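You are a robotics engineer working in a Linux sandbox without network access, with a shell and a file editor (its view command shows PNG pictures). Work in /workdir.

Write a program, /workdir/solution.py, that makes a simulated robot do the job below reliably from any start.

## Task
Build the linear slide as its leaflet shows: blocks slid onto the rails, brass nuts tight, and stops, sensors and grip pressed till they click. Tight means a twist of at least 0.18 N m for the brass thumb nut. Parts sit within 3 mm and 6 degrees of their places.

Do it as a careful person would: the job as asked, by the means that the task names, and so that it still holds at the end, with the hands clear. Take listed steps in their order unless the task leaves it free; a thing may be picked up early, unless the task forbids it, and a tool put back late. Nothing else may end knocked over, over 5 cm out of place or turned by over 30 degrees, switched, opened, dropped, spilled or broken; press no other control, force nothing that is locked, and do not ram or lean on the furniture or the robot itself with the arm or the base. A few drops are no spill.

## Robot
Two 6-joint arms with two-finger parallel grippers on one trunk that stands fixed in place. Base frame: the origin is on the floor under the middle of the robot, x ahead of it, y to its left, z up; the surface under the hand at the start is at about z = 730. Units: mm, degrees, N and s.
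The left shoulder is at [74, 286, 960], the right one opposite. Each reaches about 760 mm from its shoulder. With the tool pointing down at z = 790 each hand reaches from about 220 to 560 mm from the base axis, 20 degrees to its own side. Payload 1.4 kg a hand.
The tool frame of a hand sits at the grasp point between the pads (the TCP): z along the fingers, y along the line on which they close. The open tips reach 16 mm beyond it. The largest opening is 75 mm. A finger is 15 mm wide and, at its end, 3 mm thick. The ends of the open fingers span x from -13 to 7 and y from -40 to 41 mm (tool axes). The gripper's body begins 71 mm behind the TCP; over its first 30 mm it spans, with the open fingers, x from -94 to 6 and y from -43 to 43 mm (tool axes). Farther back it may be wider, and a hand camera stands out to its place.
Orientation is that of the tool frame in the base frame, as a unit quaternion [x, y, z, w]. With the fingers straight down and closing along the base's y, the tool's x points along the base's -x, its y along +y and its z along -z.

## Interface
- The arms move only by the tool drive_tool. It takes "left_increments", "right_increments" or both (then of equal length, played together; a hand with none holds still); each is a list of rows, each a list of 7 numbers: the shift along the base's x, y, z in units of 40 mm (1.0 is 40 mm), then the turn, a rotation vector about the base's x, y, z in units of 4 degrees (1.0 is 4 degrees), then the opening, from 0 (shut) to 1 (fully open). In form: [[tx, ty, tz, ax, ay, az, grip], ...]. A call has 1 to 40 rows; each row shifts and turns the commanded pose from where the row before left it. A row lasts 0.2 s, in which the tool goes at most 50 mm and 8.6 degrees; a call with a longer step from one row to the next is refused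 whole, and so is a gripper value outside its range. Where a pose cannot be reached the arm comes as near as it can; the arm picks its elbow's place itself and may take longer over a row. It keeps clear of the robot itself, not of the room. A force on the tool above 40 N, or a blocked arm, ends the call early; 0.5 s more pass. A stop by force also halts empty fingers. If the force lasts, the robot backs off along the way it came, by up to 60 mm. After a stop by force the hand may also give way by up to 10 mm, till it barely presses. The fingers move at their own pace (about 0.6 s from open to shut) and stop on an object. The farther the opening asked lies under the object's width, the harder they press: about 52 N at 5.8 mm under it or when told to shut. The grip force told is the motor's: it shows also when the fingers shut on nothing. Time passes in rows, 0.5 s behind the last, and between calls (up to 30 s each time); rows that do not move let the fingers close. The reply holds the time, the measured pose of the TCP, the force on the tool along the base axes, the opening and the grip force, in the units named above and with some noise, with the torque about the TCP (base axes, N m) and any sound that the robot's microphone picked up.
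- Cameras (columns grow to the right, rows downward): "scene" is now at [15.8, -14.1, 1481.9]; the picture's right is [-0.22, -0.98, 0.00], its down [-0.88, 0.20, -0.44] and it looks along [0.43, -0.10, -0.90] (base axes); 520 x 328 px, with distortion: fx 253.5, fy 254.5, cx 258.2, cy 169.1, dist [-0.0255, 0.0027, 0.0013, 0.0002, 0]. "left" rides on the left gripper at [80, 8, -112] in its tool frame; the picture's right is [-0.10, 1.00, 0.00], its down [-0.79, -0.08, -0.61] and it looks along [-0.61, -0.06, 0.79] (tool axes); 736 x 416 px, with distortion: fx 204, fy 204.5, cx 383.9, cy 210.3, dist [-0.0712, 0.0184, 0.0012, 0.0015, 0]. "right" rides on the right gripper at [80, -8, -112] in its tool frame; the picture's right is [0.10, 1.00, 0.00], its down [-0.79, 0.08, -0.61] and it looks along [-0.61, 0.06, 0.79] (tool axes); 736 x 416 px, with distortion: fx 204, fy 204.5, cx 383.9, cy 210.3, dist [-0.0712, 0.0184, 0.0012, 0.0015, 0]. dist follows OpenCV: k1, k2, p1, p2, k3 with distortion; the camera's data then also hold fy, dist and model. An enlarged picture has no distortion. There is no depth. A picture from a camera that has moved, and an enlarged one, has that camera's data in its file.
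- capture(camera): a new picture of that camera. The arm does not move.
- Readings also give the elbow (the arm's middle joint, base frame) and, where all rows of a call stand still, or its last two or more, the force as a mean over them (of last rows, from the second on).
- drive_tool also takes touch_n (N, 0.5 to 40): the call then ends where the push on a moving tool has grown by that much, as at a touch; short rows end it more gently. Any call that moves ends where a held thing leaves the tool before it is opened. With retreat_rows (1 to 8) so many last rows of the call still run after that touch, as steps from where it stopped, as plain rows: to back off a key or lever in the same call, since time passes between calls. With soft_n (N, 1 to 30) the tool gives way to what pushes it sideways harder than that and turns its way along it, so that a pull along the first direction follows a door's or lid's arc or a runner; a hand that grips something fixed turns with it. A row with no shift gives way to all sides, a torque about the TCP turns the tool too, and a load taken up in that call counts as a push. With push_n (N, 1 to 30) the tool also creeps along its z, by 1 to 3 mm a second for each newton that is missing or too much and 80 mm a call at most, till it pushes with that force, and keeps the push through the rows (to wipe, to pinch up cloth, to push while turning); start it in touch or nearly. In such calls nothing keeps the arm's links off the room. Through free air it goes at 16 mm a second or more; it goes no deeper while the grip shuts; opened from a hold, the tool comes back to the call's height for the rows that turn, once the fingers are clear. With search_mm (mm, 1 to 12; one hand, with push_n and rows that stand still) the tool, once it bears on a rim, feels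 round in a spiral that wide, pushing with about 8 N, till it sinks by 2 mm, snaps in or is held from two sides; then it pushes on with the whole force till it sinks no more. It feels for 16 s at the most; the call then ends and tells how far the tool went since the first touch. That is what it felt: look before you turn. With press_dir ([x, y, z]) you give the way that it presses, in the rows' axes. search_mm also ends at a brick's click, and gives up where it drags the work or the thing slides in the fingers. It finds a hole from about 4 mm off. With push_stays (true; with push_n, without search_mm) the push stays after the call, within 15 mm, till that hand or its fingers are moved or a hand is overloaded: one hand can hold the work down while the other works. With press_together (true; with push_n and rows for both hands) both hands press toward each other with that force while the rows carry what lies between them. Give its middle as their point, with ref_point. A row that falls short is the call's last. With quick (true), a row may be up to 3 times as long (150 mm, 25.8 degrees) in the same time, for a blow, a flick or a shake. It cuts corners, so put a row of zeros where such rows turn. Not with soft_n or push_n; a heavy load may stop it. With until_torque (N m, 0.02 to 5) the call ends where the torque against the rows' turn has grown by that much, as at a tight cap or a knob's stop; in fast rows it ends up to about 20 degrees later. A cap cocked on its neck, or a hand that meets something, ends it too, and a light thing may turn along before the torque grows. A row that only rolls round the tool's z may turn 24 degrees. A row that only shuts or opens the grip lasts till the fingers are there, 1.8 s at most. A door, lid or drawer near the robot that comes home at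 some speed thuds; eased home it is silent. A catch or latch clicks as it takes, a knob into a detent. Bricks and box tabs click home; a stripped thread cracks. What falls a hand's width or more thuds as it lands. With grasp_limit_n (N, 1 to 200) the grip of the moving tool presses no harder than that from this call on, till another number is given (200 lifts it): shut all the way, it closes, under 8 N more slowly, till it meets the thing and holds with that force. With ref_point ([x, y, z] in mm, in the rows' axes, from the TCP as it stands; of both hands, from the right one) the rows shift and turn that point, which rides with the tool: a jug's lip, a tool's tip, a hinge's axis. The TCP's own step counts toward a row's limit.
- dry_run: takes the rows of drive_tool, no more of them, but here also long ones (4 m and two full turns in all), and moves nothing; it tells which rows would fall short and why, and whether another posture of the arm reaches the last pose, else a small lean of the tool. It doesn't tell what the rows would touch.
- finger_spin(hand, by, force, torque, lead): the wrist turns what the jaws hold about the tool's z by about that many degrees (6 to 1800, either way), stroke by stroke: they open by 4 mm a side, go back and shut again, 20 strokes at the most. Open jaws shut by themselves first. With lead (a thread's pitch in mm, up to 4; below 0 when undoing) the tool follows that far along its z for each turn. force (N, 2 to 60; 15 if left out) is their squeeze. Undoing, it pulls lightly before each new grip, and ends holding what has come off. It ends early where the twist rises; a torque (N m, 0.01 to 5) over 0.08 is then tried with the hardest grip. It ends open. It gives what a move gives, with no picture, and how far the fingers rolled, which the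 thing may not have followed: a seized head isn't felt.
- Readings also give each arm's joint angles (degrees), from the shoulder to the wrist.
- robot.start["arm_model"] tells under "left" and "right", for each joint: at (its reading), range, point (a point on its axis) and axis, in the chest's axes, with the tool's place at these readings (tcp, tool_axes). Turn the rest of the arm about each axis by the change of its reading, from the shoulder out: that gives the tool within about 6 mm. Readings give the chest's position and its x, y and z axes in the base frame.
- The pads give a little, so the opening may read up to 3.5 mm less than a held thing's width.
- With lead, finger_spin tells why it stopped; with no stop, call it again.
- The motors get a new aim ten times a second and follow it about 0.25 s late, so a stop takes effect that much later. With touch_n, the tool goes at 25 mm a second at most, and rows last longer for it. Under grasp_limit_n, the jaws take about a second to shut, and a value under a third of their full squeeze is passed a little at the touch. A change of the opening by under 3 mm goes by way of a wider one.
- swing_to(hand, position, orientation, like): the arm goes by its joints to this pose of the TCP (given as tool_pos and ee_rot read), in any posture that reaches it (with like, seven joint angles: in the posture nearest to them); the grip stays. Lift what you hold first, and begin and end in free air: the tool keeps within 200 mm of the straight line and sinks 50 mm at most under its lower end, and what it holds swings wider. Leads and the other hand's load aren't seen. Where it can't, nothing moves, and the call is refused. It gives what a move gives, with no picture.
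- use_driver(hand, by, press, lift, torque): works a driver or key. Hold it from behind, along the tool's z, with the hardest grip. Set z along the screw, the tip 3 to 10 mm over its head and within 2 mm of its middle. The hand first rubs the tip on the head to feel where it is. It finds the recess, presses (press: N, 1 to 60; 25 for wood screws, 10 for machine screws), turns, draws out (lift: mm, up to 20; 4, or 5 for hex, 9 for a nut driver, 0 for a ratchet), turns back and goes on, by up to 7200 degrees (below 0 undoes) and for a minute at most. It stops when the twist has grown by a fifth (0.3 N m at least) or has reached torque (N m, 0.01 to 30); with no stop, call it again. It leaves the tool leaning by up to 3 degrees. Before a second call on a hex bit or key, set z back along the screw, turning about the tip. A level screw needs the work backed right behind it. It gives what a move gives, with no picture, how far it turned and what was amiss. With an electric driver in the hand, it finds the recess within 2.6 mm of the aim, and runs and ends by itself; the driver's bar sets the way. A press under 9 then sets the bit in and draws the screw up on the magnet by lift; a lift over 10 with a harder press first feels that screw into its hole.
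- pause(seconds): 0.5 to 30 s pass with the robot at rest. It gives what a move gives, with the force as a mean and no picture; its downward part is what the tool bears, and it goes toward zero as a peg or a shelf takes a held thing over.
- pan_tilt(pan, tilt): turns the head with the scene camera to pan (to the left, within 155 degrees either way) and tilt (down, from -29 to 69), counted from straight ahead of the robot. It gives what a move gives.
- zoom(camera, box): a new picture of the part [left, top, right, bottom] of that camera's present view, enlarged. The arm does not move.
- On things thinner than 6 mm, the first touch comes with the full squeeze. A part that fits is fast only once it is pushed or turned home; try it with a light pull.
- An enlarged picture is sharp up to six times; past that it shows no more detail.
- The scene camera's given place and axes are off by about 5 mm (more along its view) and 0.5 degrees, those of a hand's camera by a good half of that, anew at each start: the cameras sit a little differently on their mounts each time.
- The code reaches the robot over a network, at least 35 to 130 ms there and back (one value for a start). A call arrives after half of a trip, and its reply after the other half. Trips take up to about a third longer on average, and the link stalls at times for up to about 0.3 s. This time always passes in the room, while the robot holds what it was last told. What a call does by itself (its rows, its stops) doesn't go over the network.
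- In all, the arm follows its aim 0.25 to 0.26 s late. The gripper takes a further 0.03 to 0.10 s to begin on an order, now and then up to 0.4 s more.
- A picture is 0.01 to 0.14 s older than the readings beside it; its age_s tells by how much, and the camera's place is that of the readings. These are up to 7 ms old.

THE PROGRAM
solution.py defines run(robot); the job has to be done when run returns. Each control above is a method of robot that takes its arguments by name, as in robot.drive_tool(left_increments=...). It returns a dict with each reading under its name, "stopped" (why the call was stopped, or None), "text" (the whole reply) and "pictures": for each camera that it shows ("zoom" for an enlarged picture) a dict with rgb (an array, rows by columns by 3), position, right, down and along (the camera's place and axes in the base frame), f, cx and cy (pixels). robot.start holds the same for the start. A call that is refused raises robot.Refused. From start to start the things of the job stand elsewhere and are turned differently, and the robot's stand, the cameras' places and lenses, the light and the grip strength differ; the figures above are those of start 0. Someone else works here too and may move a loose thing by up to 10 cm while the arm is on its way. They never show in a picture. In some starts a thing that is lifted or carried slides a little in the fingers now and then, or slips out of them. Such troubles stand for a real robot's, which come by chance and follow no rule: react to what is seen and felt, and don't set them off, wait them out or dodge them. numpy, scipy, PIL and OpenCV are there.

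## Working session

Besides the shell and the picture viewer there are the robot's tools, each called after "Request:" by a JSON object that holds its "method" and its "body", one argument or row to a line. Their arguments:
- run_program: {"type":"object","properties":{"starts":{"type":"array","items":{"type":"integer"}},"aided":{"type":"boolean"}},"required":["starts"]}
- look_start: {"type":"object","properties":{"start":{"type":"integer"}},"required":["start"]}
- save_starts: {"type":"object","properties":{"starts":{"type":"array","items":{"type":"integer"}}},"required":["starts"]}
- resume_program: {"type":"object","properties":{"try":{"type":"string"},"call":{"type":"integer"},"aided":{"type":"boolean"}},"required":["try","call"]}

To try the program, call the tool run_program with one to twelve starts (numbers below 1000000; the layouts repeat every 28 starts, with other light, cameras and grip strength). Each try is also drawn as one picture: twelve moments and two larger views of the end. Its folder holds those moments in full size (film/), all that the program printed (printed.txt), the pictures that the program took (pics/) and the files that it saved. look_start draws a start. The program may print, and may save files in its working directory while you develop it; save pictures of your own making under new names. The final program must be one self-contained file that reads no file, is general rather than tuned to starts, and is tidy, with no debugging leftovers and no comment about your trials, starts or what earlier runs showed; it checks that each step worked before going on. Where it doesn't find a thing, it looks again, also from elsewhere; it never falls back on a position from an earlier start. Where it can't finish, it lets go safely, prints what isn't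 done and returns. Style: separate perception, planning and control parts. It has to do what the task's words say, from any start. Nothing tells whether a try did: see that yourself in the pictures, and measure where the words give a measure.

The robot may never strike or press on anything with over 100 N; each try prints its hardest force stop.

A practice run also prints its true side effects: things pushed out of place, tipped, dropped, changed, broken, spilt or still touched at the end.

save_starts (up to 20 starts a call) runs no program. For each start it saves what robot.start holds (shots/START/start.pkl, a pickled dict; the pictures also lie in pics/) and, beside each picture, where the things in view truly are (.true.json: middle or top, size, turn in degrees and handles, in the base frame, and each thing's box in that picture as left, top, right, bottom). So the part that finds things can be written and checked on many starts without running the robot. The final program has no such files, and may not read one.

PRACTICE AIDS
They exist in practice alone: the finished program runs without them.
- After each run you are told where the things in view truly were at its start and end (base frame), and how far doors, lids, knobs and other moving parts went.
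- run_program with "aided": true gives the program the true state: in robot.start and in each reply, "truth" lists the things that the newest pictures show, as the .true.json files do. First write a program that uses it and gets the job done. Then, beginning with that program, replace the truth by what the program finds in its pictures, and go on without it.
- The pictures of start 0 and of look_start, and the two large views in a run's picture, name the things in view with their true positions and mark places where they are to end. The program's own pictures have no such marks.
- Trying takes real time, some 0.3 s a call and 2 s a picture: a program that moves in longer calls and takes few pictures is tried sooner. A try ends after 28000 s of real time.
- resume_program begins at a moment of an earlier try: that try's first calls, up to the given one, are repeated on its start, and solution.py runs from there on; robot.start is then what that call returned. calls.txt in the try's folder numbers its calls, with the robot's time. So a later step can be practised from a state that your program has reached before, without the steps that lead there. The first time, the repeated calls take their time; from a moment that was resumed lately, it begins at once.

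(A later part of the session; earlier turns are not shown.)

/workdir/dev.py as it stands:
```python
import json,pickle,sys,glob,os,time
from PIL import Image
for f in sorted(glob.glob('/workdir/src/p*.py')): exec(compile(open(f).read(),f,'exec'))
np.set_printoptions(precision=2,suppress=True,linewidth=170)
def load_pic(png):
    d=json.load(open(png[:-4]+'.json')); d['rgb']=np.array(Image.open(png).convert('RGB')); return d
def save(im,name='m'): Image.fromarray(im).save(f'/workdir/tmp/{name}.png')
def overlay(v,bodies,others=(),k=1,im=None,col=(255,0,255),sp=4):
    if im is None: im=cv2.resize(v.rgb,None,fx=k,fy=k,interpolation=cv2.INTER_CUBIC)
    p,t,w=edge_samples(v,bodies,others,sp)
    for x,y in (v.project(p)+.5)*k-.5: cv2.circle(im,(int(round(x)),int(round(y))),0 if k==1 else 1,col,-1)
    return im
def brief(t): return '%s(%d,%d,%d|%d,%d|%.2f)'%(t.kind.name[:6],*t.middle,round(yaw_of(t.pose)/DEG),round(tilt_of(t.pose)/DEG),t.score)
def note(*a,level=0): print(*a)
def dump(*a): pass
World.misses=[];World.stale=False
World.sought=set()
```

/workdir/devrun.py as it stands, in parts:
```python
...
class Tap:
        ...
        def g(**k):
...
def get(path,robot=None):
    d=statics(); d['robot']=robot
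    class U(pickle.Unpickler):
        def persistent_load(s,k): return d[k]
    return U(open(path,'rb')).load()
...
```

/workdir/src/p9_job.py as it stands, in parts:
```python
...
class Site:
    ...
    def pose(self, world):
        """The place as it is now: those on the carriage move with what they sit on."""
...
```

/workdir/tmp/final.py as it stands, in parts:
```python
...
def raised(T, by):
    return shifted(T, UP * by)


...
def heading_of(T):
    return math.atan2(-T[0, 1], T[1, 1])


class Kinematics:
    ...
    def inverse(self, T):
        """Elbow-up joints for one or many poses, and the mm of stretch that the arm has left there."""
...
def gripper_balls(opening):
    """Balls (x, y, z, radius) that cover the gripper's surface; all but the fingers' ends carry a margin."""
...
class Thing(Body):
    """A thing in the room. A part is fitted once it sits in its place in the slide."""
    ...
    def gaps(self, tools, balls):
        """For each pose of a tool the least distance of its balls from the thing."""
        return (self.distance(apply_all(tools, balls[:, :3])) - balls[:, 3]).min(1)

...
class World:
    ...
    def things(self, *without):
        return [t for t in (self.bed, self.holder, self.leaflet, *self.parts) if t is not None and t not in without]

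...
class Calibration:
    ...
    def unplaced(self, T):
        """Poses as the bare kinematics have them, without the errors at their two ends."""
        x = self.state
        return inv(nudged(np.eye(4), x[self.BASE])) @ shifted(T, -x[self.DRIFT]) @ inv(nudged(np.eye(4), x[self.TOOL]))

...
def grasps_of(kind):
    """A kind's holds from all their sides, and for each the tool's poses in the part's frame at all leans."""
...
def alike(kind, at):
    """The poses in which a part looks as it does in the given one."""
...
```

Request:
{"method": "run_program", "body": {
  "starts": [76,61,83,84,85,86,87,88,89,90,92,93]
}}

```text
start 76: the program ran to its end; ended at 1264 s after 954 calls; force stops 0; side effects: none; picture: runs/048_start76/film.png
truly, at the start (base frame, mm): slide bed middle [405.0, 78.0, 742.0], turned -90.0 degrees; slide rail middle [286.0, 105.0, 737.0], turned -87.0 degrees; slide rail middle [195.0, 166.0, 737.0], turned 88.0 degrees; runner block middle [475.0, -181.0, 751.0], turned -146.0 degrees; runner block middle [253.0, -74.0, 751.0], turned 72.0 degrees; runner block middle [541.0, -269.0, 751.0], turned -167.0 degrees; runner block middle [452.0, -257.0, 751.0], turned 31.0 degrees; slide table middle [533.0, 389.0, 748.0], turned -30.0 degrees; white scale bar middle [295.0, 331.0, 737.0], turned 144.0 degrees; brass thumb nut middle [266.0, -277.0, 737.0], turned -118.0 degrees; red end stop middle [529.0, 29.0, 749.0], turned -74.0 degrees; brass thumb nut middle [196.0, -26.0, 737.0], turned -172.0 degrees; red end stop middle [189.0, -132.0, 749.0], turned -85.0 degrees; brass thumb nut middle [219.0, -177.0, 737.0], turned -174.0 degrees; red end stop middle [365.0, -201.0, 753.0], turned 121.0 degrees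; brass thumb nut middle [411.0, -118.0, 737.0], turned 91.0 degrees
truly, at the end (base frame, mm): slide bed middle [405.0, 78.0, 742.0], turned -90.0 degrees; slide rail middle [441.0, 78.0, 751.0], turned -90.0 degrees; slide rail middle [369.0, 78.0, 751.0], turned 90.0 degrees; runner block middle [370.0, 106.0, 767.0], turned -90.0 degrees; runner block middle [441.0, 49.0, 767.0], turned -91.0 degrees; runner block middle [369.0, 49.0, 767.0], turned 89.0 degrees; slide table middle [406.0, 78.0, 786.0], turned -91.0 degrees; white scale bar middle [333.0, 77.0, 751.0], turned -90.0 degrees; brass thumb nut middle [441.0, 49.0, 789.0], turned 152.0 degrees; red end stop middle [369.0, 164.0, 755.0], turned -135.0 degrees; brass thumb nut middle [369.0, 49.0, 789.0], turned 129.0 degrees; red end stop middle [369.0, -8.0, 755.0], turned -130.0 degrees; brass thumb nut middle [370.0, 106.0, 789.0], turned 158.0 degrees; red end stop middle [441.0, -8.0, 755.0], turned 136.0 degrees; brass thumb nut middle [442.0, 106.0, 789.0], turned 16.0 degrees; red end stop middle [441.0, 164.0, 755.0], turned -58.0 degrees
The slide is built.
calls 954 sim 1264 real 1270

start 61: the program ran to its end; ended at 1126 s after 812 calls; force stops 0; side effects: none; picture: runs/048_start61/film.png
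truly, at the start (base frame, mm): slide bed middle [405.0, 28.0, 742.0], turned -90.0 degrees; slide rail middle [257.0, 1.0, 737.0], turned 88.0 degrees; slide rail middle [217.0, 36.0, 737.0], turned -91.0 degrees; runner block middle [498.0, -191.0, 751.0], turned -78.0 degrees; runner block middle [589.0, -285.0, 751.0], turned 59.0 degrees; runner block middle [409.0, -255.0, 751.0], turned 102.0 degrees; runner block middle [410.0, -341.0, 751.0], turned -78.0 degrees; slide table middle [261.0, 273.0, 748.0], turned 80.0 degrees; white scale bar middle [330.0, 429.0, 737.0], turned -9.0 degrees; brass thumb nut middle [185.0, -129.0, 737.0], turned 138.0 degrees; red end stop middle [484.0, -370.0, 749.0], turned 12.0 degrees; brass thumb nut middle [224.0, -237.0, 737.0], turned 10.0 degrees; red end stop middle [259.0, -163.0, 749.0], turned -177.0 degrees; brass thumb nut middle [194.0, -322.0, 737.0], turned -39.0 degrees; red end stop middle [173.0, -7.0, 749.0], turned 114.0 degrees; brass thumb nut middle [246.0, -305.0, 737.0], turned -118.0 degrees
truly, at the end (base frame, mm): slide bed middle [405.0, 28.0, 742.0], turned -90.0 degrees; slide rail middle [441.0, 28.0, 751.0], turned 90.0 degrees; slide rail middle [369.0, 28.0, 751.0], turned -90.0 degrees; runner block middle [369.0, 0.0, 767.0], turned -90.0 degrees; runner block middle [441.0, 55.0, 767.0], turned 90.0 degrees; runner block middle [369.0, 56.0, 767.0], turned -90.0 degrees; runner block middle [441.0, -1.0, 767.0], turned 90.0 degrees; slide table middle [406.0, 27.0, 786.0], turned 91.0 degrees; white scale bar middle [333.0, 28.0, 751.0], turned -90.0 degrees; brass thumb nut middle [369.0, 56.0, 789.0], turned 138.0 degrees; red end stop middle [441.0, -58.0, 755.0], turned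 56.0 degrees; brass thumb nut middle [441.0, -1.0, 789.0], turned -125.0 degrees; red end stop middle [441.0, 114.0, 755.0], turned -132.0 degrees; brass thumb nut middle [369.0, 0.0, 789.0], turned -8.0 degrees; red end stop middle [369.0, 114.0, 755.0], turned -156.0 degrees; brass thumb nut middle [441.0, 55.0, 789.0], turned 152.0 degrees
The slide is built.
calls 812 sim 1126 real 1098

start 83: the program ran to its end; ended at 1100 s after 783 calls; force stops 0; side effects: none; picture: runs/048_start83/film.png
truly, at the start (base frame, mm): slide bed middle [405.0, 128.0, 742.0], turned -90.0 degrees; slide rail middle [266.0, 131.0, 737.0], turned -90.0 degrees; slide rail middle [200.0, 101.0, 737.0], turned -96.0 degrees; runner block middle [493.0, -91.0, 751.0], turned -67.0 degrees; runner block middle [555.0, -226.0, 751.0], turned -39.0 degrees; runner block middle [460.0, -172.0, 751.0], turned -63.0 degrees; runner block middle [614.0, -150.0, 751.0], turned -25.0 degrees; slide table middle [569.0, 463.0, 748.0], turned 43.0 degrees; white scale bar middle [275.0, 368.0, 737.0], turned -79.0 degrees; brass thumb nut middle [215.0, -100.0, 737.0], turned -105.0 degrees; red end stop middle [377.0, -161.0, 749.0], turned -53.0 degrees; brass thumb nut middle [188.0, -159.0, 737.0], turned -83.0 degrees; red end stop middle [429.0, -100.0, 749.0], turned -47.0 degrees; brass thumb nut middle [246.0, -203.0, 737.0], turned 110.0 degrees; red end stop middle [277.0, -59.0, 749.0], turned 30.0 degrees; brass thumb nut middle [277.0, -11.0, 737.0], turned 172.0 degrees
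truly, at the end (base frame, mm): slide bed middle [405.0, 128.0, 742.0], turned -90.0 degrees; slide rail middle [441.0, 128.0, 751.0], turned -90.0 degrees; slide rail middle [369.0, 128.0, 751.0], turned -90.0 degrees; runner block middle [441.0, 156.0, 767.0], turned -91.0 degrees; runner block middle [441.0, 100.0, 767.0], turned 89.0 degrees; runner block middle [369.0, 156.0, 767.0], turned -91.0 degrees; runner block middle [369.0, 100.0, 767.0], turned 90.0 degrees; slide table middle [406.0, 129.0, 786.0], turned 90.0 degrees; white scale bar middle [333.0, 128.0, 751.0], turned -90.0 degrees; brass thumb nut middle [369.0, 156.0, 789.0], turned 89.0 degrees; red end stop middle [369.0, 214.0, 755.0], turned -7.0 degrees; brass thumb nut middle [369.0, 100.0, 789.0], turned 112.0 degrees; red end stop middle [441.0, 42.0, 755.0], turned -32.0 degrees; brass thumb nut middle [441.0, 100.0, 789.0], turned 65.0 degrees; red end stop middle [441.0, 214.0, 755.0], turned 75.0 degrees; brass thumb nut middle [441.0, 156.0, 789.0], turned 127.0 degrees
The slide is built.
calls 783 sim 1100 real 1137

start 84: the program ran to its end; ended at 1238 s after 836 calls; force stops 0; side effects: none; picture: runs/048_start84/film.png
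truly, at the start (base frame, mm): slide bed middle [405.0, -22.0, 742.0], turned -90.0 degrees; slide rail middle [267.0, 9.0, 737.0], turned -92.0 degrees; slide rail middle [206.0, 18.0, 737.0], turned 88.0 degrees; runner block middle [544.0, -361.0, 751.0], turned -56.0 degrees; runner block middle [275.0, -369.0, 751.0], turned -86.0 degrees; runner block middle [516.0, -262.0, 751.0], turned -65.0 degrees; runner block middle [211.0, -414.0, 751.0], turned -8.0 degrees; slide table middle [407.0, 314.0, 748.0], turned 89.0 degrees; white scale bar middle [315.0, 252.0, 737.0], turned 82.0 degrees; brass thumb nut middle [186.0, -352.0, 737.0], turned 160.0 degrees; red end stop middle [205.0, -253.0, 742.0], turned -63.0 degrees; brass thumb nut middle [205.0, -158.0, 737.0], turned 125.0 degrees; red end stop middle [390.0, -335.0, 749.0], turned -37.0 degrees; brass thumb nut middle [219.0, -223.0, 737.0], turned 167.0 degrees; red end stop middle [207.0, -311.0, 749.0], turned -73.0 degrees; brass thumb nut middle [449.0, -298.0, 737.0], turned 144.0 degrees
truly, at the end (base frame, mm): slide bed middle [405.0, -22.0, 742.0], turned -90.0 degrees; slide rail middle [441.0, -22.0, 751.0], turned -90.0 degrees; slide rail middle [369.0, -22.0, 751.0], turned 90.0 degrees; runner block middle [441.0, 6.0, 767.0], turned 89.0 degrees; runner block middle [441.0, -51.0, 767.0], turned 89.0 degrees; runner block middle [369.0, 6.0, 767.0], turned 89.0 degrees; runner block middle [370.0, -51.0, 767.0], turned 90.0 degrees; slide table middle [406.0, -22.0, 786.0], turned 90.0 degrees; white scale bar middle [332.0, -22.0, 751.0], turned -90.0 degrees; brass thumb nut middle [370.0, -51.0, 789.0], turned 131.0 degrees; red end stop middle [369.0, -108.0, 755.0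], turned 29.0 degrees; brass thumb nut middle [369.0, 6.0, 789.0], turned -25.0 degrees; red end stop middle [441.0, -108.0, 755.0], turned -8.0 degrees; brass thumb nut middle [441.0, -51.0, 789.0], turned -178.0 degrees; red end stop middle [369.0, 64.0, 755.0], turned 127.0 degrees; brass thumb nut middle [441.0, 6.0, 789.0], turned 99.0 degrees
The slide is built.
calls 836 sim 1238 real 1180

start 85: the program ran to its end; ended at 1087 s after 808 calls; force stops 0; side effects: none; picture: runs/048_start85/film.png
truly, at the start (base frame, mm): slide bed middle [405.0, 28.0, 742.0], turned -90.0 degrees; slide rail middle [179.0, 202.0, 737.0], turned -93.0 degrees; slide rail middle [219.0, 152.0, 737.0], turned -89.0 degrees; runner block middle [503.0, -176.0, 751.0], turned 175.0 degrees; runner block middle [588.0, -229.0, 751.0], turned -13.0 degrees; runner block middle [432.0, -207.0, 751.0], turned -75.0 degrees; runner block middle [198.0, -55.0, 751.0], turned 164.0 degrees; slide table middle [420.0, 346.0, 748.0], turned -80.0 degrees; white scale bar middle [322.0, 347.0, 737.0], turned -91.0 degrees; brass thumb nut middle [196.0, -378.0, 737.0], turned -75.0 degrees; red end stop middle [182.0, -213.0, 749.0], turned 132.0 degrees; brass thumb nut middle [265.0, -137.0, 737.0], turned -31.0 degrees; red end stop middle [414.0, -291.0, 749.0], turned 2.0 degrees; brass thumb nut middle [253.0, -268.0, 737.0], turned -107.0 degrees; red end stop middle [512.0, -259.0, 749.0], turned 156.0 degrees; brass thumb nut middle [273.0, -216.0, 737.0], turned -17.0 degrees
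truly, at the end (base frame, mm): slide bed middle [405.0, 28.0, 742.0], turned -90.0 degrees; slide rail middle [369.0, 28.0, 751.0], turned 90.0 degrees; slide rail middle [441.0, 28.0, 751.0], turned -90.0 degrees; runner block middle [441.0, 56.0, 767.0], turned -90.0 degrees; runner block middle [369.0, 56.0, 767.0], turned 90.0 degrees; runner block middle [441.0, -1.0, 767.0], turned 90.0 degrees; runner block middle [370.0, 0.0, 767.0], turned -90.0 degrees; slide table middle [406.0, 28.0, 786.0], turned -90.0 degrees; white scale bar middle [333.0, 27.0, 751.0], turned -90.0 degrees; brass thumb nut middle [370.0, 0.0, 789.0], turned -45.0 degrees; red end stop middle [369.0, -58.0, 755.0], turned 102.0 degrees; brass thumb nut middle [441.0, 56.0, 789.0], turned -90.0 degrees; red end stop middle [441.0, -58.0, 755.0], turned 32.0 degrees; brass thumb nut middle [369.0, 56.0, 789.0], turned 133.0 degrees; red end stop middle [369.0, 114.0, 755.0], turned -144.0 degrees; brass thumb nut middle [441.0, -1.0, 789.0], turned -138.0 degrees
The slide is built.
calls 808 sim 1087 real 1086

start 86: the program ran to its end; ended at 1030 s after 785 calls; force stops 0; side effects: none; picture: runs/048_start86/film.png
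truly, at the start (base frame, mm): slide bed middle [455.0, -22.0, 742.0], turned -90.0 degrees; slide rail middle [299.0, 40.0, 737.0], turned -86.0 degrees; slide rail middle [254.0, 23.0, 737.0], turned -94.0 degrees; runner block middle [582.0, -175.0, 751.0], turned 94.0 degrees; runner block middle [534.0, -275.0, 751.0], turned -10.0 degrees; runner block middle [651.0, -352.0, 751.0], turned 141.0 degrees; runner block middle [446.0, -349.0, 751.0], turned -95.0 degrees; slide table middle [477.0, 258.0, 748.0], turned -175.0 degrees; white scale bar middle [346.0, 261.0, 737.0], turned -88.0 degrees; brass thumb nut middle [233.0, -147.0, 737.0], turned -141.0 degrees; red end stop middle [606.0, -112.0, 749.0], turned -149.0 degrees; brass thumb nut middle [433.0, -288.0, 737.0], turned -101.0 degrees; red end stop middle [305.0, -167.0, 749.0], turned 138.0 degrees; brass thumb nut middle [316.0, -353.0, 737.0], turned -174.0 degrees; red end stop middle [283.0, -230.0, 749.0], turned -145.0 degrees; brass thumb nut middle [525.0, -378.0, 737.0], turned -163.0 degrees
truly, at the end (base frame, mm): slide bed middle [455.0, -22.0, 742.0], turned -90.0 degrees; slide rail middle [419.0, -22.0, 751.0], turned -90.0 degrees; slide rail middle [491.0, -22.0, 751.0], turned -90.0 degrees; runner block middle [420.0, -51.0, 767.0], turned 90.0 degrees; runner block middle [491.0, -52.0, 767.0], turned 90.0 degrees; runner block middle [419.0, 6.0, 767.0], turned -91.0 degrees; runner block middle [491.0, 6.0, 767.0], turned 90.0 degrees; slide table middle [456.0, -23.0, 786.0], turned 90.0 degrees; white scale bar middle [383.0, -22.0, 751.0], turned -90.0 degrees; brass thumb nut middle [491.0, 6.0, 789.0], turned -125.0 degrees; red end stop middle [419.0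, -108.0, 755.0], turned -104.0 degrees; brass thumb nut middle [491.0, -52.0, 789.0], turned -131.0 degrees; red end stop middle [491.0, 64.0, 755.0], turned 166.0 degrees; brass thumb nut middle [420.0, -51.0, 789.0], turned 140.0 degrees; red end stop middle [419.0, 64.0, 755.0], turned -144.0 degrees; brass thumb nut middle [419.0, 6.0, 789.0], turned -177.0 degrees
The slide is built.
calls 785 sim 1030 real 1023

start 87: the program ran to its end; ended at 1263 s after 895 calls; force stops 0; side effects: none; picture: runs/048_start87/film.png
truly, at the start (base frame, mm): slide bed middle [505.0, 78.0, 742.0], turned -90.0 degrees; slide rail middle [379.0, 25.0, 737.0], turned -89.0 degrees; slide rail middle [310.0, 39.0, 737.0], turned -106.0 degrees; runner block middle [566.0, -180.0, 751.0], turned -83.0 degrees; runner block middle [723.0, -242.0, 751.0], turned -93.0 degrees; runner block middle [496.0, -133.0, 751.0], turned -95.0 degrees; runner block middle [628.0, -272.0, 751.0], turned -63.0 degrees; slide table middle [646.0, 382.0, 748.0], turned 39.0 degrees; white scale bar middle [422.0, 374.0, 737.0], turned 118.0 degrees; brass thumb nut middle [365.0, -130.0, 737.0], turned -23.0 degrees; red end stop middle [456.0, -299.0, 753.0], turned 45.0 degrees; brass thumb nut middle [374.0, -182.0, 737.0], turned 55.0 degrees; red end stop middle [328.0, -279.0, 749.0], turned 89.0 degrees; brass thumb nut middle [299.0, -191.0, 737.0], turned 109.0 degrees; red end stop middle [377.0, -249.0, 749.0], turned -156.0 degrees; brass thumb nut middle [656.0, -179.0, 737.0], turned 34.0 degrees
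truly, at the end (base frame, mm): slide bed middle [505.0, 78.0, 742.0], turned -90.0 degrees; slide rail middle [541.0, 78.0, 751.0], turned 90.0 degrees; slide rail middle [469.0, 78.0, 751.0], turned -90.0 degrees; runner block middle [541.0, 49.0, 767.0], turned -91.0 degrees; runner block middle [469.0, 49.0, 767.0], turned -90.0 degrees; runner block middle [541.0, 106.0, 767.0], turned -90.0 degrees; runner block middle [469.0, 106.0, 767.0], turned -91.0 degrees; slide table middle [506.0, 78.0, 786.0], turned 90.0 degrees; white scale bar middle [433.0, 78.0, 751.0], turned -90.0 degrees; brass thumb nut middle [469.0, 106.0, 789.0], turned -83.0 degrees; red end stop middle [469.0, 164.0, 755.0], turned 105.0 degrees; brass thumb nut middle [541.0, 49.0, 789.0], turned 40.0 degrees; red end stop middle [469.0, -8.0, 755.0], turned 119.0 degrees; brass thumb nut middle [541.0, 106.0, 789.0], turned 94.0 degrees; red end stop middle [541.0, 164.0, 755.0], turned -156.0 degrees; brass thumb nut middle [469.0, 49.0, 789.0], turned -42.0 degrees
The slide is built.
calls 895 sim 1263 real 1187

start 88: the program ran to its end; ended at 970 s after 740 calls; force stops 0; side effects: none; picture: runs/048_start88/film.png
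truly, at the start (base frame, mm): slide bed middle [455.0, 128.0, 742.0], turned -90.0 degrees; slide rail middle [311.0, 114.0, 737.0], turned -86.0 degrees; slide rail middle [270.0, 67.0, 737.0], turned -88.0 degrees; runner block middle [582.0, -94.0, 751.0], turned -89.0 degrees; runner block middle [546.0, -195.0, 751.0], turned -78.0 degrees; runner block middle [486.0, -100.0, 751.0], turned -158.0 degrees; runner block middle [476.0, -214.0, 751.0], turned -93.0 degrees; slide table middle [504.0, 375.0, 748.0], turned -7.0 degrees; white scale bar middle [330.0, 433.0, 737.0], turned 118.0 degrees; brass thumb nut middle [309.0, -141.0, 737.0], turned -179.0 degrees; red end stop middle [584.0, 35.0, 749.0], turned -87.0 degrees; brass thumb nut middle [328.0, -48.0, 737.0], turned -115.0 degrees; red end stop middle [358.0, -202.0, 753.0], turned 156.0 degrees; brass thumb nut middle [280.0, -70.0, 737.0], turned 96.0 degrees; red end stop middle [695.0, -201.0, 749.0], turned 65.0 degrees; brass thumb nut middle [279.0, -191.0, 737.0], turned -23.0 degrees
truly, at the end (base frame, mm): slide bed middle [455.0, 128.0, 742.0], turned -90.0 degrees; slide rail middle [419.0, 129.0, 751.0], turned -90.0 degrees; slide rail middle [491.0, 128.0, 751.0], turned -90.0 degrees; runner block middle [419.0, 158.0, 767.0], turned -91.0 degrees; runner block middle [420.0, 101.0, 767.0], turned 90.0 degrees; runner block middle [491.0, 157.0, 767.0], turned -91.0 degrees; runner block middle [491.0, 101.0, 767.0], turned -91.0 degrees; slide table middle [456.0, 130.0, 786.0], turned -90.0 degrees; white scale bar middle [382.0, 128.0, 751.0], turned -90.0 degrees; brass thumb nut middle [419.0, 158.0, 789.0], turned 121.0 degrees; red end stop middle [419.0, 214.0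, 755.0], turned -117.0 degrees; brass thumb nut middle [491.0, 101.0, 789.0], turned -175.0 degrees; red end stop middle [491.0, 42.0, 755.0], turned -175.0 degrees; brass thumb nut middle [491.0, 157.0, 789.0], turned 51.0 degrees; red end stop middle [419.0, 42.0, 755.0], turned 50.0 degrees; brass thumb nut middle [420.0, 101.0, 789.0], turned -82.0 degrees
The slide is built.
calls 740 sim 970 real 988

start 89: the program ran to its end; ended at 1152 s after 866 calls; force stops 0; side effects: none; picture: runs/048_start89/film.png
truly, at the start (base frame, mm): slide bed middle [405.0, 28.0, 742.0], turned -90.0 degrees; slide rail middle [257.0, 1.0, 737.0], turned 88.0 degrees; slide rail middle [217.0, 36.0, 737.0], turned -91.0 degrees; runner block middle [498.0, -191.0, 751.0], turned -78.0 degrees; runner block middle [589.0, -285.0, 751.0], turned 59.0 degrees; runner block middle [409.0, -255.0, 751.0], turned 102.0 degrees; runner block middle [410.0, -341.0, 751.0], turned -78.0 degrees; slide table middle [261.0, 273.0, 748.0], turned 80.0 degrees; white scale bar middle [330.0, 429.0, 737.0], turned -9.0 degrees; brass thumb nut middle [185.0, -129.0, 737.0], turned 138.0 degrees; red end stop middle [484.0, -370.0, 749.0], turned 12.0 degrees; brass thumb nut middle [224.0, -237.0, 737.0], turned 10.0 degrees; red end stop middle [259.0, -163.0, 749.0], turned -177.0 degrees; brass thumb nut middle [194.0, -322.0, 737.0], turned -39.0 degrees; red end stop middle [173.0, -7.0, 749.0], turned 114.0 degrees; brass thumb nut middle [246.0, -305.0, 737.0], turned -118.0 degrees
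truly, at the end (base frame, mm): slide bed middle [405.0, 28.0, 742.0], turned -90.0 degrees; slide rail middle [441.0, 28.0, 751.0], turned 90.0 degrees; slide rail middle [369.0, 28.0, 751.0], turned -90.0 degrees; runner block middle [370.0, 1.0, 767.0], turned -90.0 degrees; runner block middle [441.0, 55.0, 767.0], turned 89.0 degrees; runner block middle [369.0, 57.0, 767.0], turned -91.0 degrees; runner block middle [441.0, -1.0, 767.0], turned 89.0 degrees; slide table middle [406.0, 28.0, 786.0], turned 90.0 degrees; white scale bar middle [333.0, 28.0, 751.0], turned -90.0 degrees; brass thumb nut middle [370.0, 1.0, 789.0], turned 123.0 degrees; red end stop middle [441.0, -58.0, 755.0], turned 56.0 degrees; brass thumb nut middle [441.0, -1.0, 789.0], turned -125.0 degrees; red end stop middle [441.0, 114.0, 755.0], turned -133.0 degrees; brass thumb nut middle [369.0, 57.0, 789.0], turned -38.0 degrees; red end stop middle [369.0, 114.0, 755.0], turned -156.0 degrees; brass thumb nut middle [441.0, 55.0, 789.0], turned 152.0 degrees
The slide is built.
calls 866 sim 1152 real 1184

start 90: the program ran to its end; ended at 964 s after 753 calls; force stops 0; side effects: none; picture: runs/048_start90/film.png
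truly, at the start (base frame, mm): slide bed middle [555.0, 78.0, 742.0], turned -90.0 degrees; slide rail middle [430.0, 133.0, 737.0], turned -85.0 degrees; slide rail middle [341.0, 188.0, 737.0], turned 82.0 degrees; runner block middle [560.0, -227.0, 751.0], turned 77.0 degrees; runner block middle [631.0, -262.0, 751.0], turned 63.0 degrees; runner block middle [427.0, -267.0, 751.0], turned -87.0 degrees; runner block middle [406.0, -116.0, 751.0], turned -129.0 degrees; slide table middle [648.0, 365.0, 748.0], turned 83.0 degrees; white scale bar middle [520.0, 371.0, 737.0], turned 104.0 degrees; brass thumb nut middle [379.0, 14.0, 737.0], turned -66.0 degrees; red end stop middle [626.0, -161.0, 749.0], turned 53.0 degrees; brass thumb nut middle [325.0, 44.0, 737.0], turned -160.0 degrees; red end stop middle [339.0, -307.0, 749.0], turned -5.0 degrees; brass thumb nut middle [430.0, -17.0, 737.0], turned 179.0 degrees; red end stop middle [725.0, -165.0, 749.0], turned 14.0 degrees; brass thumb nut middle [341.0, -181.0, 737.0], turned -60.0 degrees
truly, at the end (base frame, mm): slide bed middle [555.0, 78.0, 742.0], turned -90.0 degrees; slide rail middle [591.0, 78.0, 751.0], turned -90.0 degrees; slide rail middle [519.0, 78.0, 751.0], turned 90.0 degrees; runner block middle [519.0, 106.0, 767.0], turned 89.0 degrees; runner block middle [591.0, 49.0, 767.0], turned 89.0 degrees; runner block middle [519.0, 50.0, 767.0], turned -91.0 degrees; runner block middle [591.0, 106.0, 767.0], turned -91.0 degrees; slide table middle [555.0, 78.0, 786.0], turned 89.0 degrees; white scale bar middle [520.0, 371.0, 737.0], turned 104.0 degrees; brass thumb nut middle [519.0, 106.0, 789.0], turned -142.0 degrees; red end stop middle [591.0, -8.0, 755.0],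 turned 68.0 degrees; brass thumb nut middle [591.0, 106.0, 789.0], turned 170.0 degrees; red end stop middle [519.0, 164.0, 755.0], turned 85.0 degrees; brass thumb nut middle [519.0, 50.0, 789.0], turned 134.0 degrees; red end stop middle [519.0, -8.0, 755.0], turned 59.0 degrees; brass thumb nut middle [591.0, 49.0, 789.0], turned -75.0 degrees
 "/workdir/src/p9_job.py", line 373, in run
    Job(robot).run()
    ~~~~~~~~~~~~~~^^
  File "/workdir/src/p9_job.py", line 365, in run
    action()
    ~~~~~~^^
  File "/workdir/src/p9_job.py", line 355, in build
    self.persist(functools.partial(self.advance, step), 12 + 2 * len(step.sites))
    ~~~~~~~~~~~~^^^^^^^^^^^^^^^^^^^^^^^^^^^^^^^^^^^^^^^^^^^^^^^^^^^^^^^^^^^^^^^^^
  File "/workdir/src/p9_job.py", line 334, in persist
    note("TROUBLE", trouble)  # dev
    ~~~~^^^^^^^^^^^^^^^^^^^^
  File "/workdir/devrun.py", line 46, in note
    if len(fails)>3: fails.clear(); raise RuntimeError('hopeless')
                                    ^^^^^^^^^^^^^^^^^^^^^^^^^^^^^^
RuntimeError: hopeless

calls 753 sim 964 real 1032

start 92: the program ran to its end; ended at 1065 s after 758 calls; force stops 0; side effects: none; picture: runs/048_start92/film.png
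truly, at the start (base frame, mm): slide bed middle [405.0, -72.0, 742.0], turned -90.0 degrees; slide rail middle [267.0, -35.0, 737.0], turned -96.0 degrees; slide rail middle [202.0, -23.0, 737.0], turned 100.0 degrees; runner block middle [474.0, -295.0, 751.0], turned -102.0 degrees; runner block middle [479.0, -378.0, 751.0], turned 130.0 degrees; runner block middle [401.0, -323.0, 751.0], turned -77.0 degrees; runner block middle [558.0, -368.0, 751.0], turned -19.0 degrees; slide table middle [494.0, 270.0, 748.0], turned -82.0 degrees; white scale bar middle [284.0, 287.0, 737.0], turned 25.0 degrees; brass thumb nut middle [189.0, -293.0, 737.0], turned 55.0 degrees; red end stop middle [267.0, -186.0, 749.0], turned -89.0 degrees; brass thumb nut middle [234.0, -410.0, 737.0], turned 75.0 degrees; red end stop middle [631.0, -352.0, 749.0], turned 36.0 degrees; brass thumb nut middle [402.0, -400.0, 737.0], turned 61.0 degrees; red end stop middle [223.0, -348.0, 749.0], turned 70.0 degrees; brass thumb nut middle [223.0, -184.0, 737.0], turned -102.0 degrees
truly, at the end (base frame, mm): slide bed middle [405.0, -72.0, 742.0], turned -90.0 degrees; slide rail middle [441.0, -72.0, 751.0], turned -90.0 degrees; slide rail middle [369.0, -72.0, 751.0], turned 90.0 degrees; runner block middle [369.0, -100.0, 767.0], turned -90.0 degrees; runner block middle [441.0, -100.0, 767.0], turned -91.0 degrees; runner block middle [369.0, -44.0, 767.0], turned 90.0 degrees; runner block middle [440.0, -44.0, 767.0], turned 90.0 degrees; slide table middle [405.0, -72.0, 786.0], turned -90.0 degrees; white scale bar middle [333.0, -72.0, 751.0], turned -90.0 degrees; brass thumb nut middle [369.0, -100.0, 789.0], turned -5.0 degrees; red end stop middle [441.0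, 14.0, 755.0], turned -104.0 degrees; brass thumb nut middle [441.0, -100.0, 789.0], turned 106.0 degrees; red end stop middle [369.0, -158.0, 755.0], turned 50.0 degrees; brass thumb nut middle [440.0, -44.0, 789.0], turned 16.0 degrees; red end stop middle [369.0, 14.0, 755.0], turned -155.0 degrees; brass thumb nut middle [369.0, -44.0, 789.0], turned -148.0 degrees
The slide is built.
calls 758 sim 1065 real 1061

start 93: the program ran to its end; ended at 1084 s after 811 calls; force stops 0; side effects: none; picture: runs/048_start93/film.png
truly, at the start (base frame, mm): slide bed middle [455.0, -22.0, 742.0], turned -90.0 degrees; slide rail middle [333.0, -54.0, 737.0], turned -85.0 degrees; slide rail middle [256.0, -11.0, 737.0], turned 70.0 degrees; runner block middle [241.0, -176.0, 751.0], turned 176.0 degrees; runner block middle [522.0, -307.0, 751.0], turned 25.0 degrees; runner block middle [444.0, -237.0, 751.0], turned 89.0 degrees; runner block middle [465.0, -383.0, 751.0], turned 90.0 degrees; slide table middle [524.0, 323.0, 748.0], turned -136.0 degrees; white scale bar middle [336.0, 253.0, 737.0], turned 50.0 degrees; brass thumb nut middle [223.0, -243.0, 737.0], turned -26.0 degrees; brass thumb nut middle [274.0, -273.0, 737.0], turned 83.0 degrees; red end stop middle [293.0, -274.0, 742.0], turned -36.0 degrees; brass thumb nut middle [297.0, -341.0, 737.0], turned -11.0 degrees; red end stop middle [346.0, -370.0, 749.0], turned -122.0 degrees; brass thumb nut middle [231.0, -356.0, 737.0], turned -113.0 degrees; red end stop middle [643.0, -271.0, 749.0], turned -44.0 degrees
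truly, at the end (base frame, mm): slide bed middle [455.0, -22.0, 742.0], turned -90.0 degrees; slide rail middle [419.0, -22.0, 751.0], turned -90.0 degrees; slide rail middle [491.0, -22.0, 751.0], turned 90.0 degrees; runner block middle [491.0, 6.0, 767.0], turned -90.0 degrees; runner block middle [419.0, -49.0, 767.0], turned 90.0 degrees; runner block middle [419.0, 7.0, 767.0], turned 90.0 degrees; runner block middle [491.0, -51.0, 767.0], turned -91.0 degrees; slide table middle [456.0, -22.0, 786.0], turned -90.0 degrees; white scale bar middle [383.0, -22.0, 751.0], turned -90.0 degrees; brass thumb nut middle [419.0, -49.0, 789.0], turned -11.0 degrees; red end stop middle [491.0, -108.0, 755.0], turned 33.0 degrees; brass thumb nut middle [491.0, -51.0, 789.0], turned -22.0 degrees; red end stop middle [419.0, -108.0, 755.0], turned 30.0 degrees; brass thumb nut middle [491.0, 6.0, 789.0], turned 32.0 degrees; red end stop middle [491.0, 64.0, 755.0], turned -62.0 degrees; brass thumb nut middle [419.0, 7.0, 789.0], turned -97.0 degrees
The slide is built.
calls 811 sim 1084 real 1115
```

```bash
cd /workdir; grep TROUBLE runs/048_start*/log.txt | cut -c10-200 | grep -v "note("; ./L 048_start90 560 760 | grep -v "see bed\|held\|RESYNC\|offer\|measure" | tail -50 | cut -c1-200
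```

```text
start61/log.txt:0|65 86 TROUBLE the rail is not where it was seen
start61/log.txt:0|428 574 TROUBLE the stop lies otherwise than it seemed
start76/log.txt:0|465 596 TROUBLE the stop does not go in
start83/log.txt:0|72 108 TROUBLE the rail did not go where it was pushed
start83/log.txt:0|223 315 TROUBLE the block is not where it was seen
start84/log.txt:0|387 531 TROUBLE the stop lies otherwise than it seemed
start84/log.txt:0|445 631 TROUBLE the stop lies otherwise than it seemed
start84/log.txt:0|465 679 TROUBLE the stop lies otherwise than it seemed
start85/log.txt:0|73 105 TROUBLE the rail did not go where it was pushed
start85/log.txt:0|738 991 TROUBLE the yellow sensor lies otherwise than it seemed
start86/log.txt:0|62 82 TROUBLE the rail is not where it was seen
start87/log.txt:0|40 56 TROUBLE the rail slipped out of the fingers
start87/log.txt:0|58 85 TROUBLE the rail lies otherwise than it seemed
start87/log.txt:0|289 420 TROUBLE the block has slid in the fingers
start87/log.txt:0|390 554 TROUBLE the block does not run onto its rail
start88/log.txt:0|261 329 TROUBLE the block lies otherwise than it seemed
start89/log.txt:0|427 537 TROUBLE the stop lies otherwise than it seemed
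start90/log.txt:0|185 230 TROUBLE the block did not go where it was pushed
start90/log.txt:0|729 923 TROUBLE found no way to bring the yellow sensor to its place
start90/log.txt:0|737 937 TROUBLE found no way to bring the yellow sensor to its place
start90/log.txt:0|745 950 TROUBLE found no way to bring the yellow sensor to its place
start93/log.txt:0|93 128 TROUBLE the block lies otherwise than it seemed
656 836 settle [0.04 -0.87 -0.3] 1
657 836 see grip 1 0.99 116 [0.22 -0.0 -0.2] [0.0 -0.0 -0.] chi 0
661 842 settle [-0.41 -0.59 -1.3] 4
662 842 see grip 1 0.96 102 [-1.31 0.4 -0.1] [0.0 0.0 -0.] chi 0
663 843 settle [0.81 -0.45 -0.7] 1
664 844 closed 24.90 26
668 850 see table 1 0.96 255 [0.05 -0.2 -0.1] [0. -0. -0.1] chi 1
670 851 see table 1 0.98 235 [0. -0.01 -0.1] [0. -0.0 -0.0] chi 1
673 856 sunk [1.66 -0.36 0.8] 0
674 856 see table 1 0.98 214 [-0.01 -0.1 -0.1] [-0. -0.0 0.0] chi 1
674 856 in [1.98 -0.92 1.1] [-0.2 0.3 -0.1]
675 858 HEARD snap
675 858 force 10 [-2.2, 1.4, 12.1] [-0.06 4.98 2.1 7.3 0.5 -0.0] [558.0 78.0 801.5]
676 859 pressed 10 True [559.25 77.56 803.6]
679 862 see table 1 1.00 198 [0.32 -0.0 -0.1] [-0. -0. -0.0] chi 1
679 862 seated grip [0.65 0.05 0.3] 0.12
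680 862 see table 2 0.98 253 [-0. -0.08 -0.0] [0. -0. 0.0] chi 0
680 862 square [-0.29 -0.05 0.5 0.5] 0.0 -0.71
680 862 SITE blue sensor [-50. 73. 14.]
680 862 LEG blue s(450,360,742|87,0|0.93) left site cost 4.4 hold [0. 4.5 20.5] x head -3 -0 lean 30 30 [633.55 125.97 744.]
683 866 see blue sensor 1 0.99 204 [0.04 0.7 0.5] [0.0 -0.0 0.7] chi 0
684 868 settle [0.45 1.12 2.0] 1
685 868 see blue sensor 1 0.99 202 [-0.15 1.1 0.] [0.0 -0.1 0.2] chi 1
689 873 settle [-0.54 0.01 -0.8] 4
690 873 see blue sensor 1 0.99 199 [0.12 -0.4 0.1] [0.0 -0.1 0.0] chi 0
690 873 settle [-0.44 -0.45 -0.7] 0
691 875 closed 26.90 28
695 882 see table 2 0.99 141 [0.04 -0.1 -0.0] [0.0 0.0 0.1] chi 0
697 884 see table 2 1.00 134 [0.01 0.0 -0.1] [0.0 0.0 -0.0] chi 1
710 898 see table 2 0.99 138 [0.22 -0.0 -0.1] [0.0 0.0 0.1] chi 1
714 904 sunk [0.49 0.29 0.5] 0
715 904 see table 2 0.99 142 [0.28 -0. -0.2] [0.0 0.0 -0.0] chi 2
715 904 in [0.65 -0.03 1.3] [0.3 0.1 -0.0]
716 906 HEARD snap
716 906 force 10 [2.3, -0.9, 12.5] [0.07 5.12 2.3 5. -0.6 -0.0] [638.5 126. 761.9]
717 907 pressed 10 True [638.66 126.21 763.8]
720 910 see table 2 1.00 135 [-0.03 -0.0 -0.1] [0.0 0. 0.0] chi 0
720 910 seated blue sensor [0.21 -0.13 0.5] 0.53
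720 910 SITE yellow sensor [50. 73. 14.]
720 910 RAKE yellow(385,354,742|151,0|0.93) None
729 923 TROUBLE found no way to bring the yellow sensor to its place
729 923 SITE yellow sensor [50. 73. 14.]
729 923 RAKE yellow(385,354,742|151,0|0.92) None
737 937 TROUBLE found no way to bring the yellow sensor to its place
737 937 SITE yellow sensor [50. 73. 14.]
737 937 RAKE yellow(385,354,742|151,0|0.93) None
745 950 TROUBLE found no way to bring the yellow sensor to its place
745 950 SITE yellow sensor [50. 73. 14.]
745 950 RAKE yellow(385,354,742|151,0|0.92) None
753 964 Traceback (most recent call last):
```

```bash
cd /workdir && for r in 044_start62 ; do ./L $r 0 2000 "LEG (yellow|blue)" | cut -c1-200; done; grep -h "LEG yellow" runs/0[23]*_start{6,34}/log.txt | cut -c1-200; cat > tmp/a.py <<'E'
from dev import *
import devrun
job=devrun.get('runs/048_start90/v/state0720.pkl'); w=job.world; pl=job.hands.planner
site=[s for s in job.sites if s.kind is YELLOW][0]; at=site.pose(w); print(at[:3,3], w.bed.pose[:3,3])
holds,grasps=grasps_of(YELLOW); things=[*w.things(),Thing(YELLOW,at)]
for arm in pl.arms:
    print(arm.hand,arm.calibration.state[:6]/DEG,arm.calibration.state[21:24])
    rows=[]
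    for side,hold in enumerate(holds):
        if hold.rough: continue
        for P in alike(YELLOW,at):
            tools=P@grasps[side]; ok=(-tools[:,2,2]>0.42); tools=tools[ok]
            sp=[arm.kinematics.inverse(arm.calibration.unplaced(raised(tools,r)))[1] for r in (0,20,40)]
            balls=gripper_balls(round(hold.width+4)); g=np.array([t.gaps(tools,balls) for t in things[:-1]])
            for i,T in enumerate(tools):
                if sp[0][i]>-8 and g[:,i].min()>-3: rows.append((min(sp[2][i]/3,g[:,i].min()),'%s %s head %.0f lean %.0f spare %.0f %.0f %.0f gap %.1f %s'%(hold.centre,hold.axis,heading_of(T)/DEG,-math.asin(T[2,0])/DEG,sp[0][i],sp[1][i],sp[2][i],g[:,i].min(),things[g[:,i].argmin()].kind.name)))
    for r in sorted(rows)[::-1][:10]: print('  ',r[1])
E
./P tmp/a.py
```

```text
1165 1974 LEG blue s(446,362,742|89,0|0.98) left site cost 3.6 hold [0. 0. 20.5] x head -1 0 lean 30 30 [631.25 128.97 744.]
1196 2011 LEG yellow(380,355,742|151,0|0.94) left site cost 8.2 hold [0. 4.5 20.5] x head 61 0 lean 40 40 [631.29 28.97 744.]
0|1484 2218 LEG yellow(374,360,742|152,0|0.96) left site cost 8.6 hold [ 0.   4.5 20.5] x head 62 0 lean 40 40 [624.56  34.23 744.  ]
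0|1342 2119 LEG yellow(374,360,742|152,0|0.96) left site cost 8.9 hold [ 0.   4.5 20.5] x head 62 0 lean 40 40 [624.56  34.23 744.  ]
0|1595 2481 LEG yellow(371,363,742|152,0|0.95) left site cost 8.7 hold [ 0.   4.5 20.5] x head 62 -0 lean 40 40 [620.48  35.57 744.  ]
[632.7   25.98 744.  ] [560.13  76.6  730.  ]
left [ 0.41  1.09 -0.66  2.11 -0.6  -3.02] [19.24  7.24 -1.27]
   [ 0.   4.5 20.5] x head -0 lean 35 spare 3 2 -1 gap 0.5 nut
   [ 0.   0.  20.5] x head -0 lean 35 spare 7 5 3 gap -1.5 nut
   [ 0.   0.  20.5] x head -0 lean 35 spare 7 5 3 gap -1.5 nut
   [ 0.   4.5 20.5] x head -0 lean 40 spare 22 20 18 gap -2.3 nut
right [-1.11 -0.19 -0.04  1.04  1.05  2.32] [11.09  0.09 -1.75]
```

```bash
cd /workdir && ls && cat tmp/a.py && wc -l src/*
```

```text
J
L
N
P
T
__pycache__
b10.py
build.py
c1.py
c10.py
c11.py
c12.py
c13.py
c14.py
c15.py
c16.py
c17.py
c18.py
c19.py
c2.py
c20.py
c21.py
c22.py
c23.py
c24.py
c25.py
c25b.py
c26.py
c27.py
c28.py
c29.py
c3.py
c30.py
c31.py
c32.py
c33.py
c4.py
c5.py
c6.py
c7.py
c8.py
c9.py
crop.py
dev.py
devrun.py
e1.py
e2.py
e3.py
e4.py
e5.py
ed.py
exp.py
fitdims.py
mos.py
old
pics
plot.py
runs
shots
show.py
sol_dev.py
sol_nut.py
sol_nut2.py
solution.py
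src
start0
tmp
tracept.py
why.py
from dev import *
import devrun
job=devrun.get('runs/048_start90/v/state0720.pkl'); w=job.world; pl=job.hands.planner
site=[s for s in job.sites if s.kind is YELLOW][0]; at=site.pose(w); print(at[:3,3], w.bed.pose[:3,3])
holds,grasps=grasps_of(YELLOW); things=[*w.things(),Thing(YELLOW,at)]
for arm in pl.arms:
    print(arm.hand,arm.calibration.state[:6]/DEG,arm.calibration.state[21:24])
    rows=[]
    for side,hold in enumerate(holds):
        if hold.rough: continue
        for P in alike(YELLOW,at):
            tools=P@grasps[side]; ok=(-tools[:,2,2]>0.42); tools=tools[ok]
            sp=[arm.kinematics.inverse(arm.calibration.unplaced(raised(tools,r)))[1] for r in (0,20,40)]
            balls=gripper_balls(round(hold.width+4)); g=np.array([t.gaps(tools,balls) for t in things[:-1]])
            for i,T in enumerate(tools):
                if sp[0][i]>-8 and g[:,i].min()>-3: rows.append((min(sp[2][i]/3,g[:,i].min()),'%s %s head %.0f lean %.0f spare %.0f %.0f %.0f gap %.1f %s'%(hold.centre,hold.axis,heading_of(T)/DEG,-math.asin(T[2,0])/DEG,sp[0][i],sp[1][i],sp[2][i],g[:,i].min(),things[g[:,i].argmin()].kind.name)))
    for r in sorted(rows)[::-1][:10]: print('  ',r[1])
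   205 src/p0_head.py
   133 src/p1_shapes.py
   231 src/p2_kinds.py
   262 src/p3_view.py
   512 src/p4_find.py
   359 src/p5_arm.py
   294 src/p6_eyes.py
   356 src/p7_plan.py
   398 src/p8_skills.py
   373 src/p9_job.py
  3123 total
```

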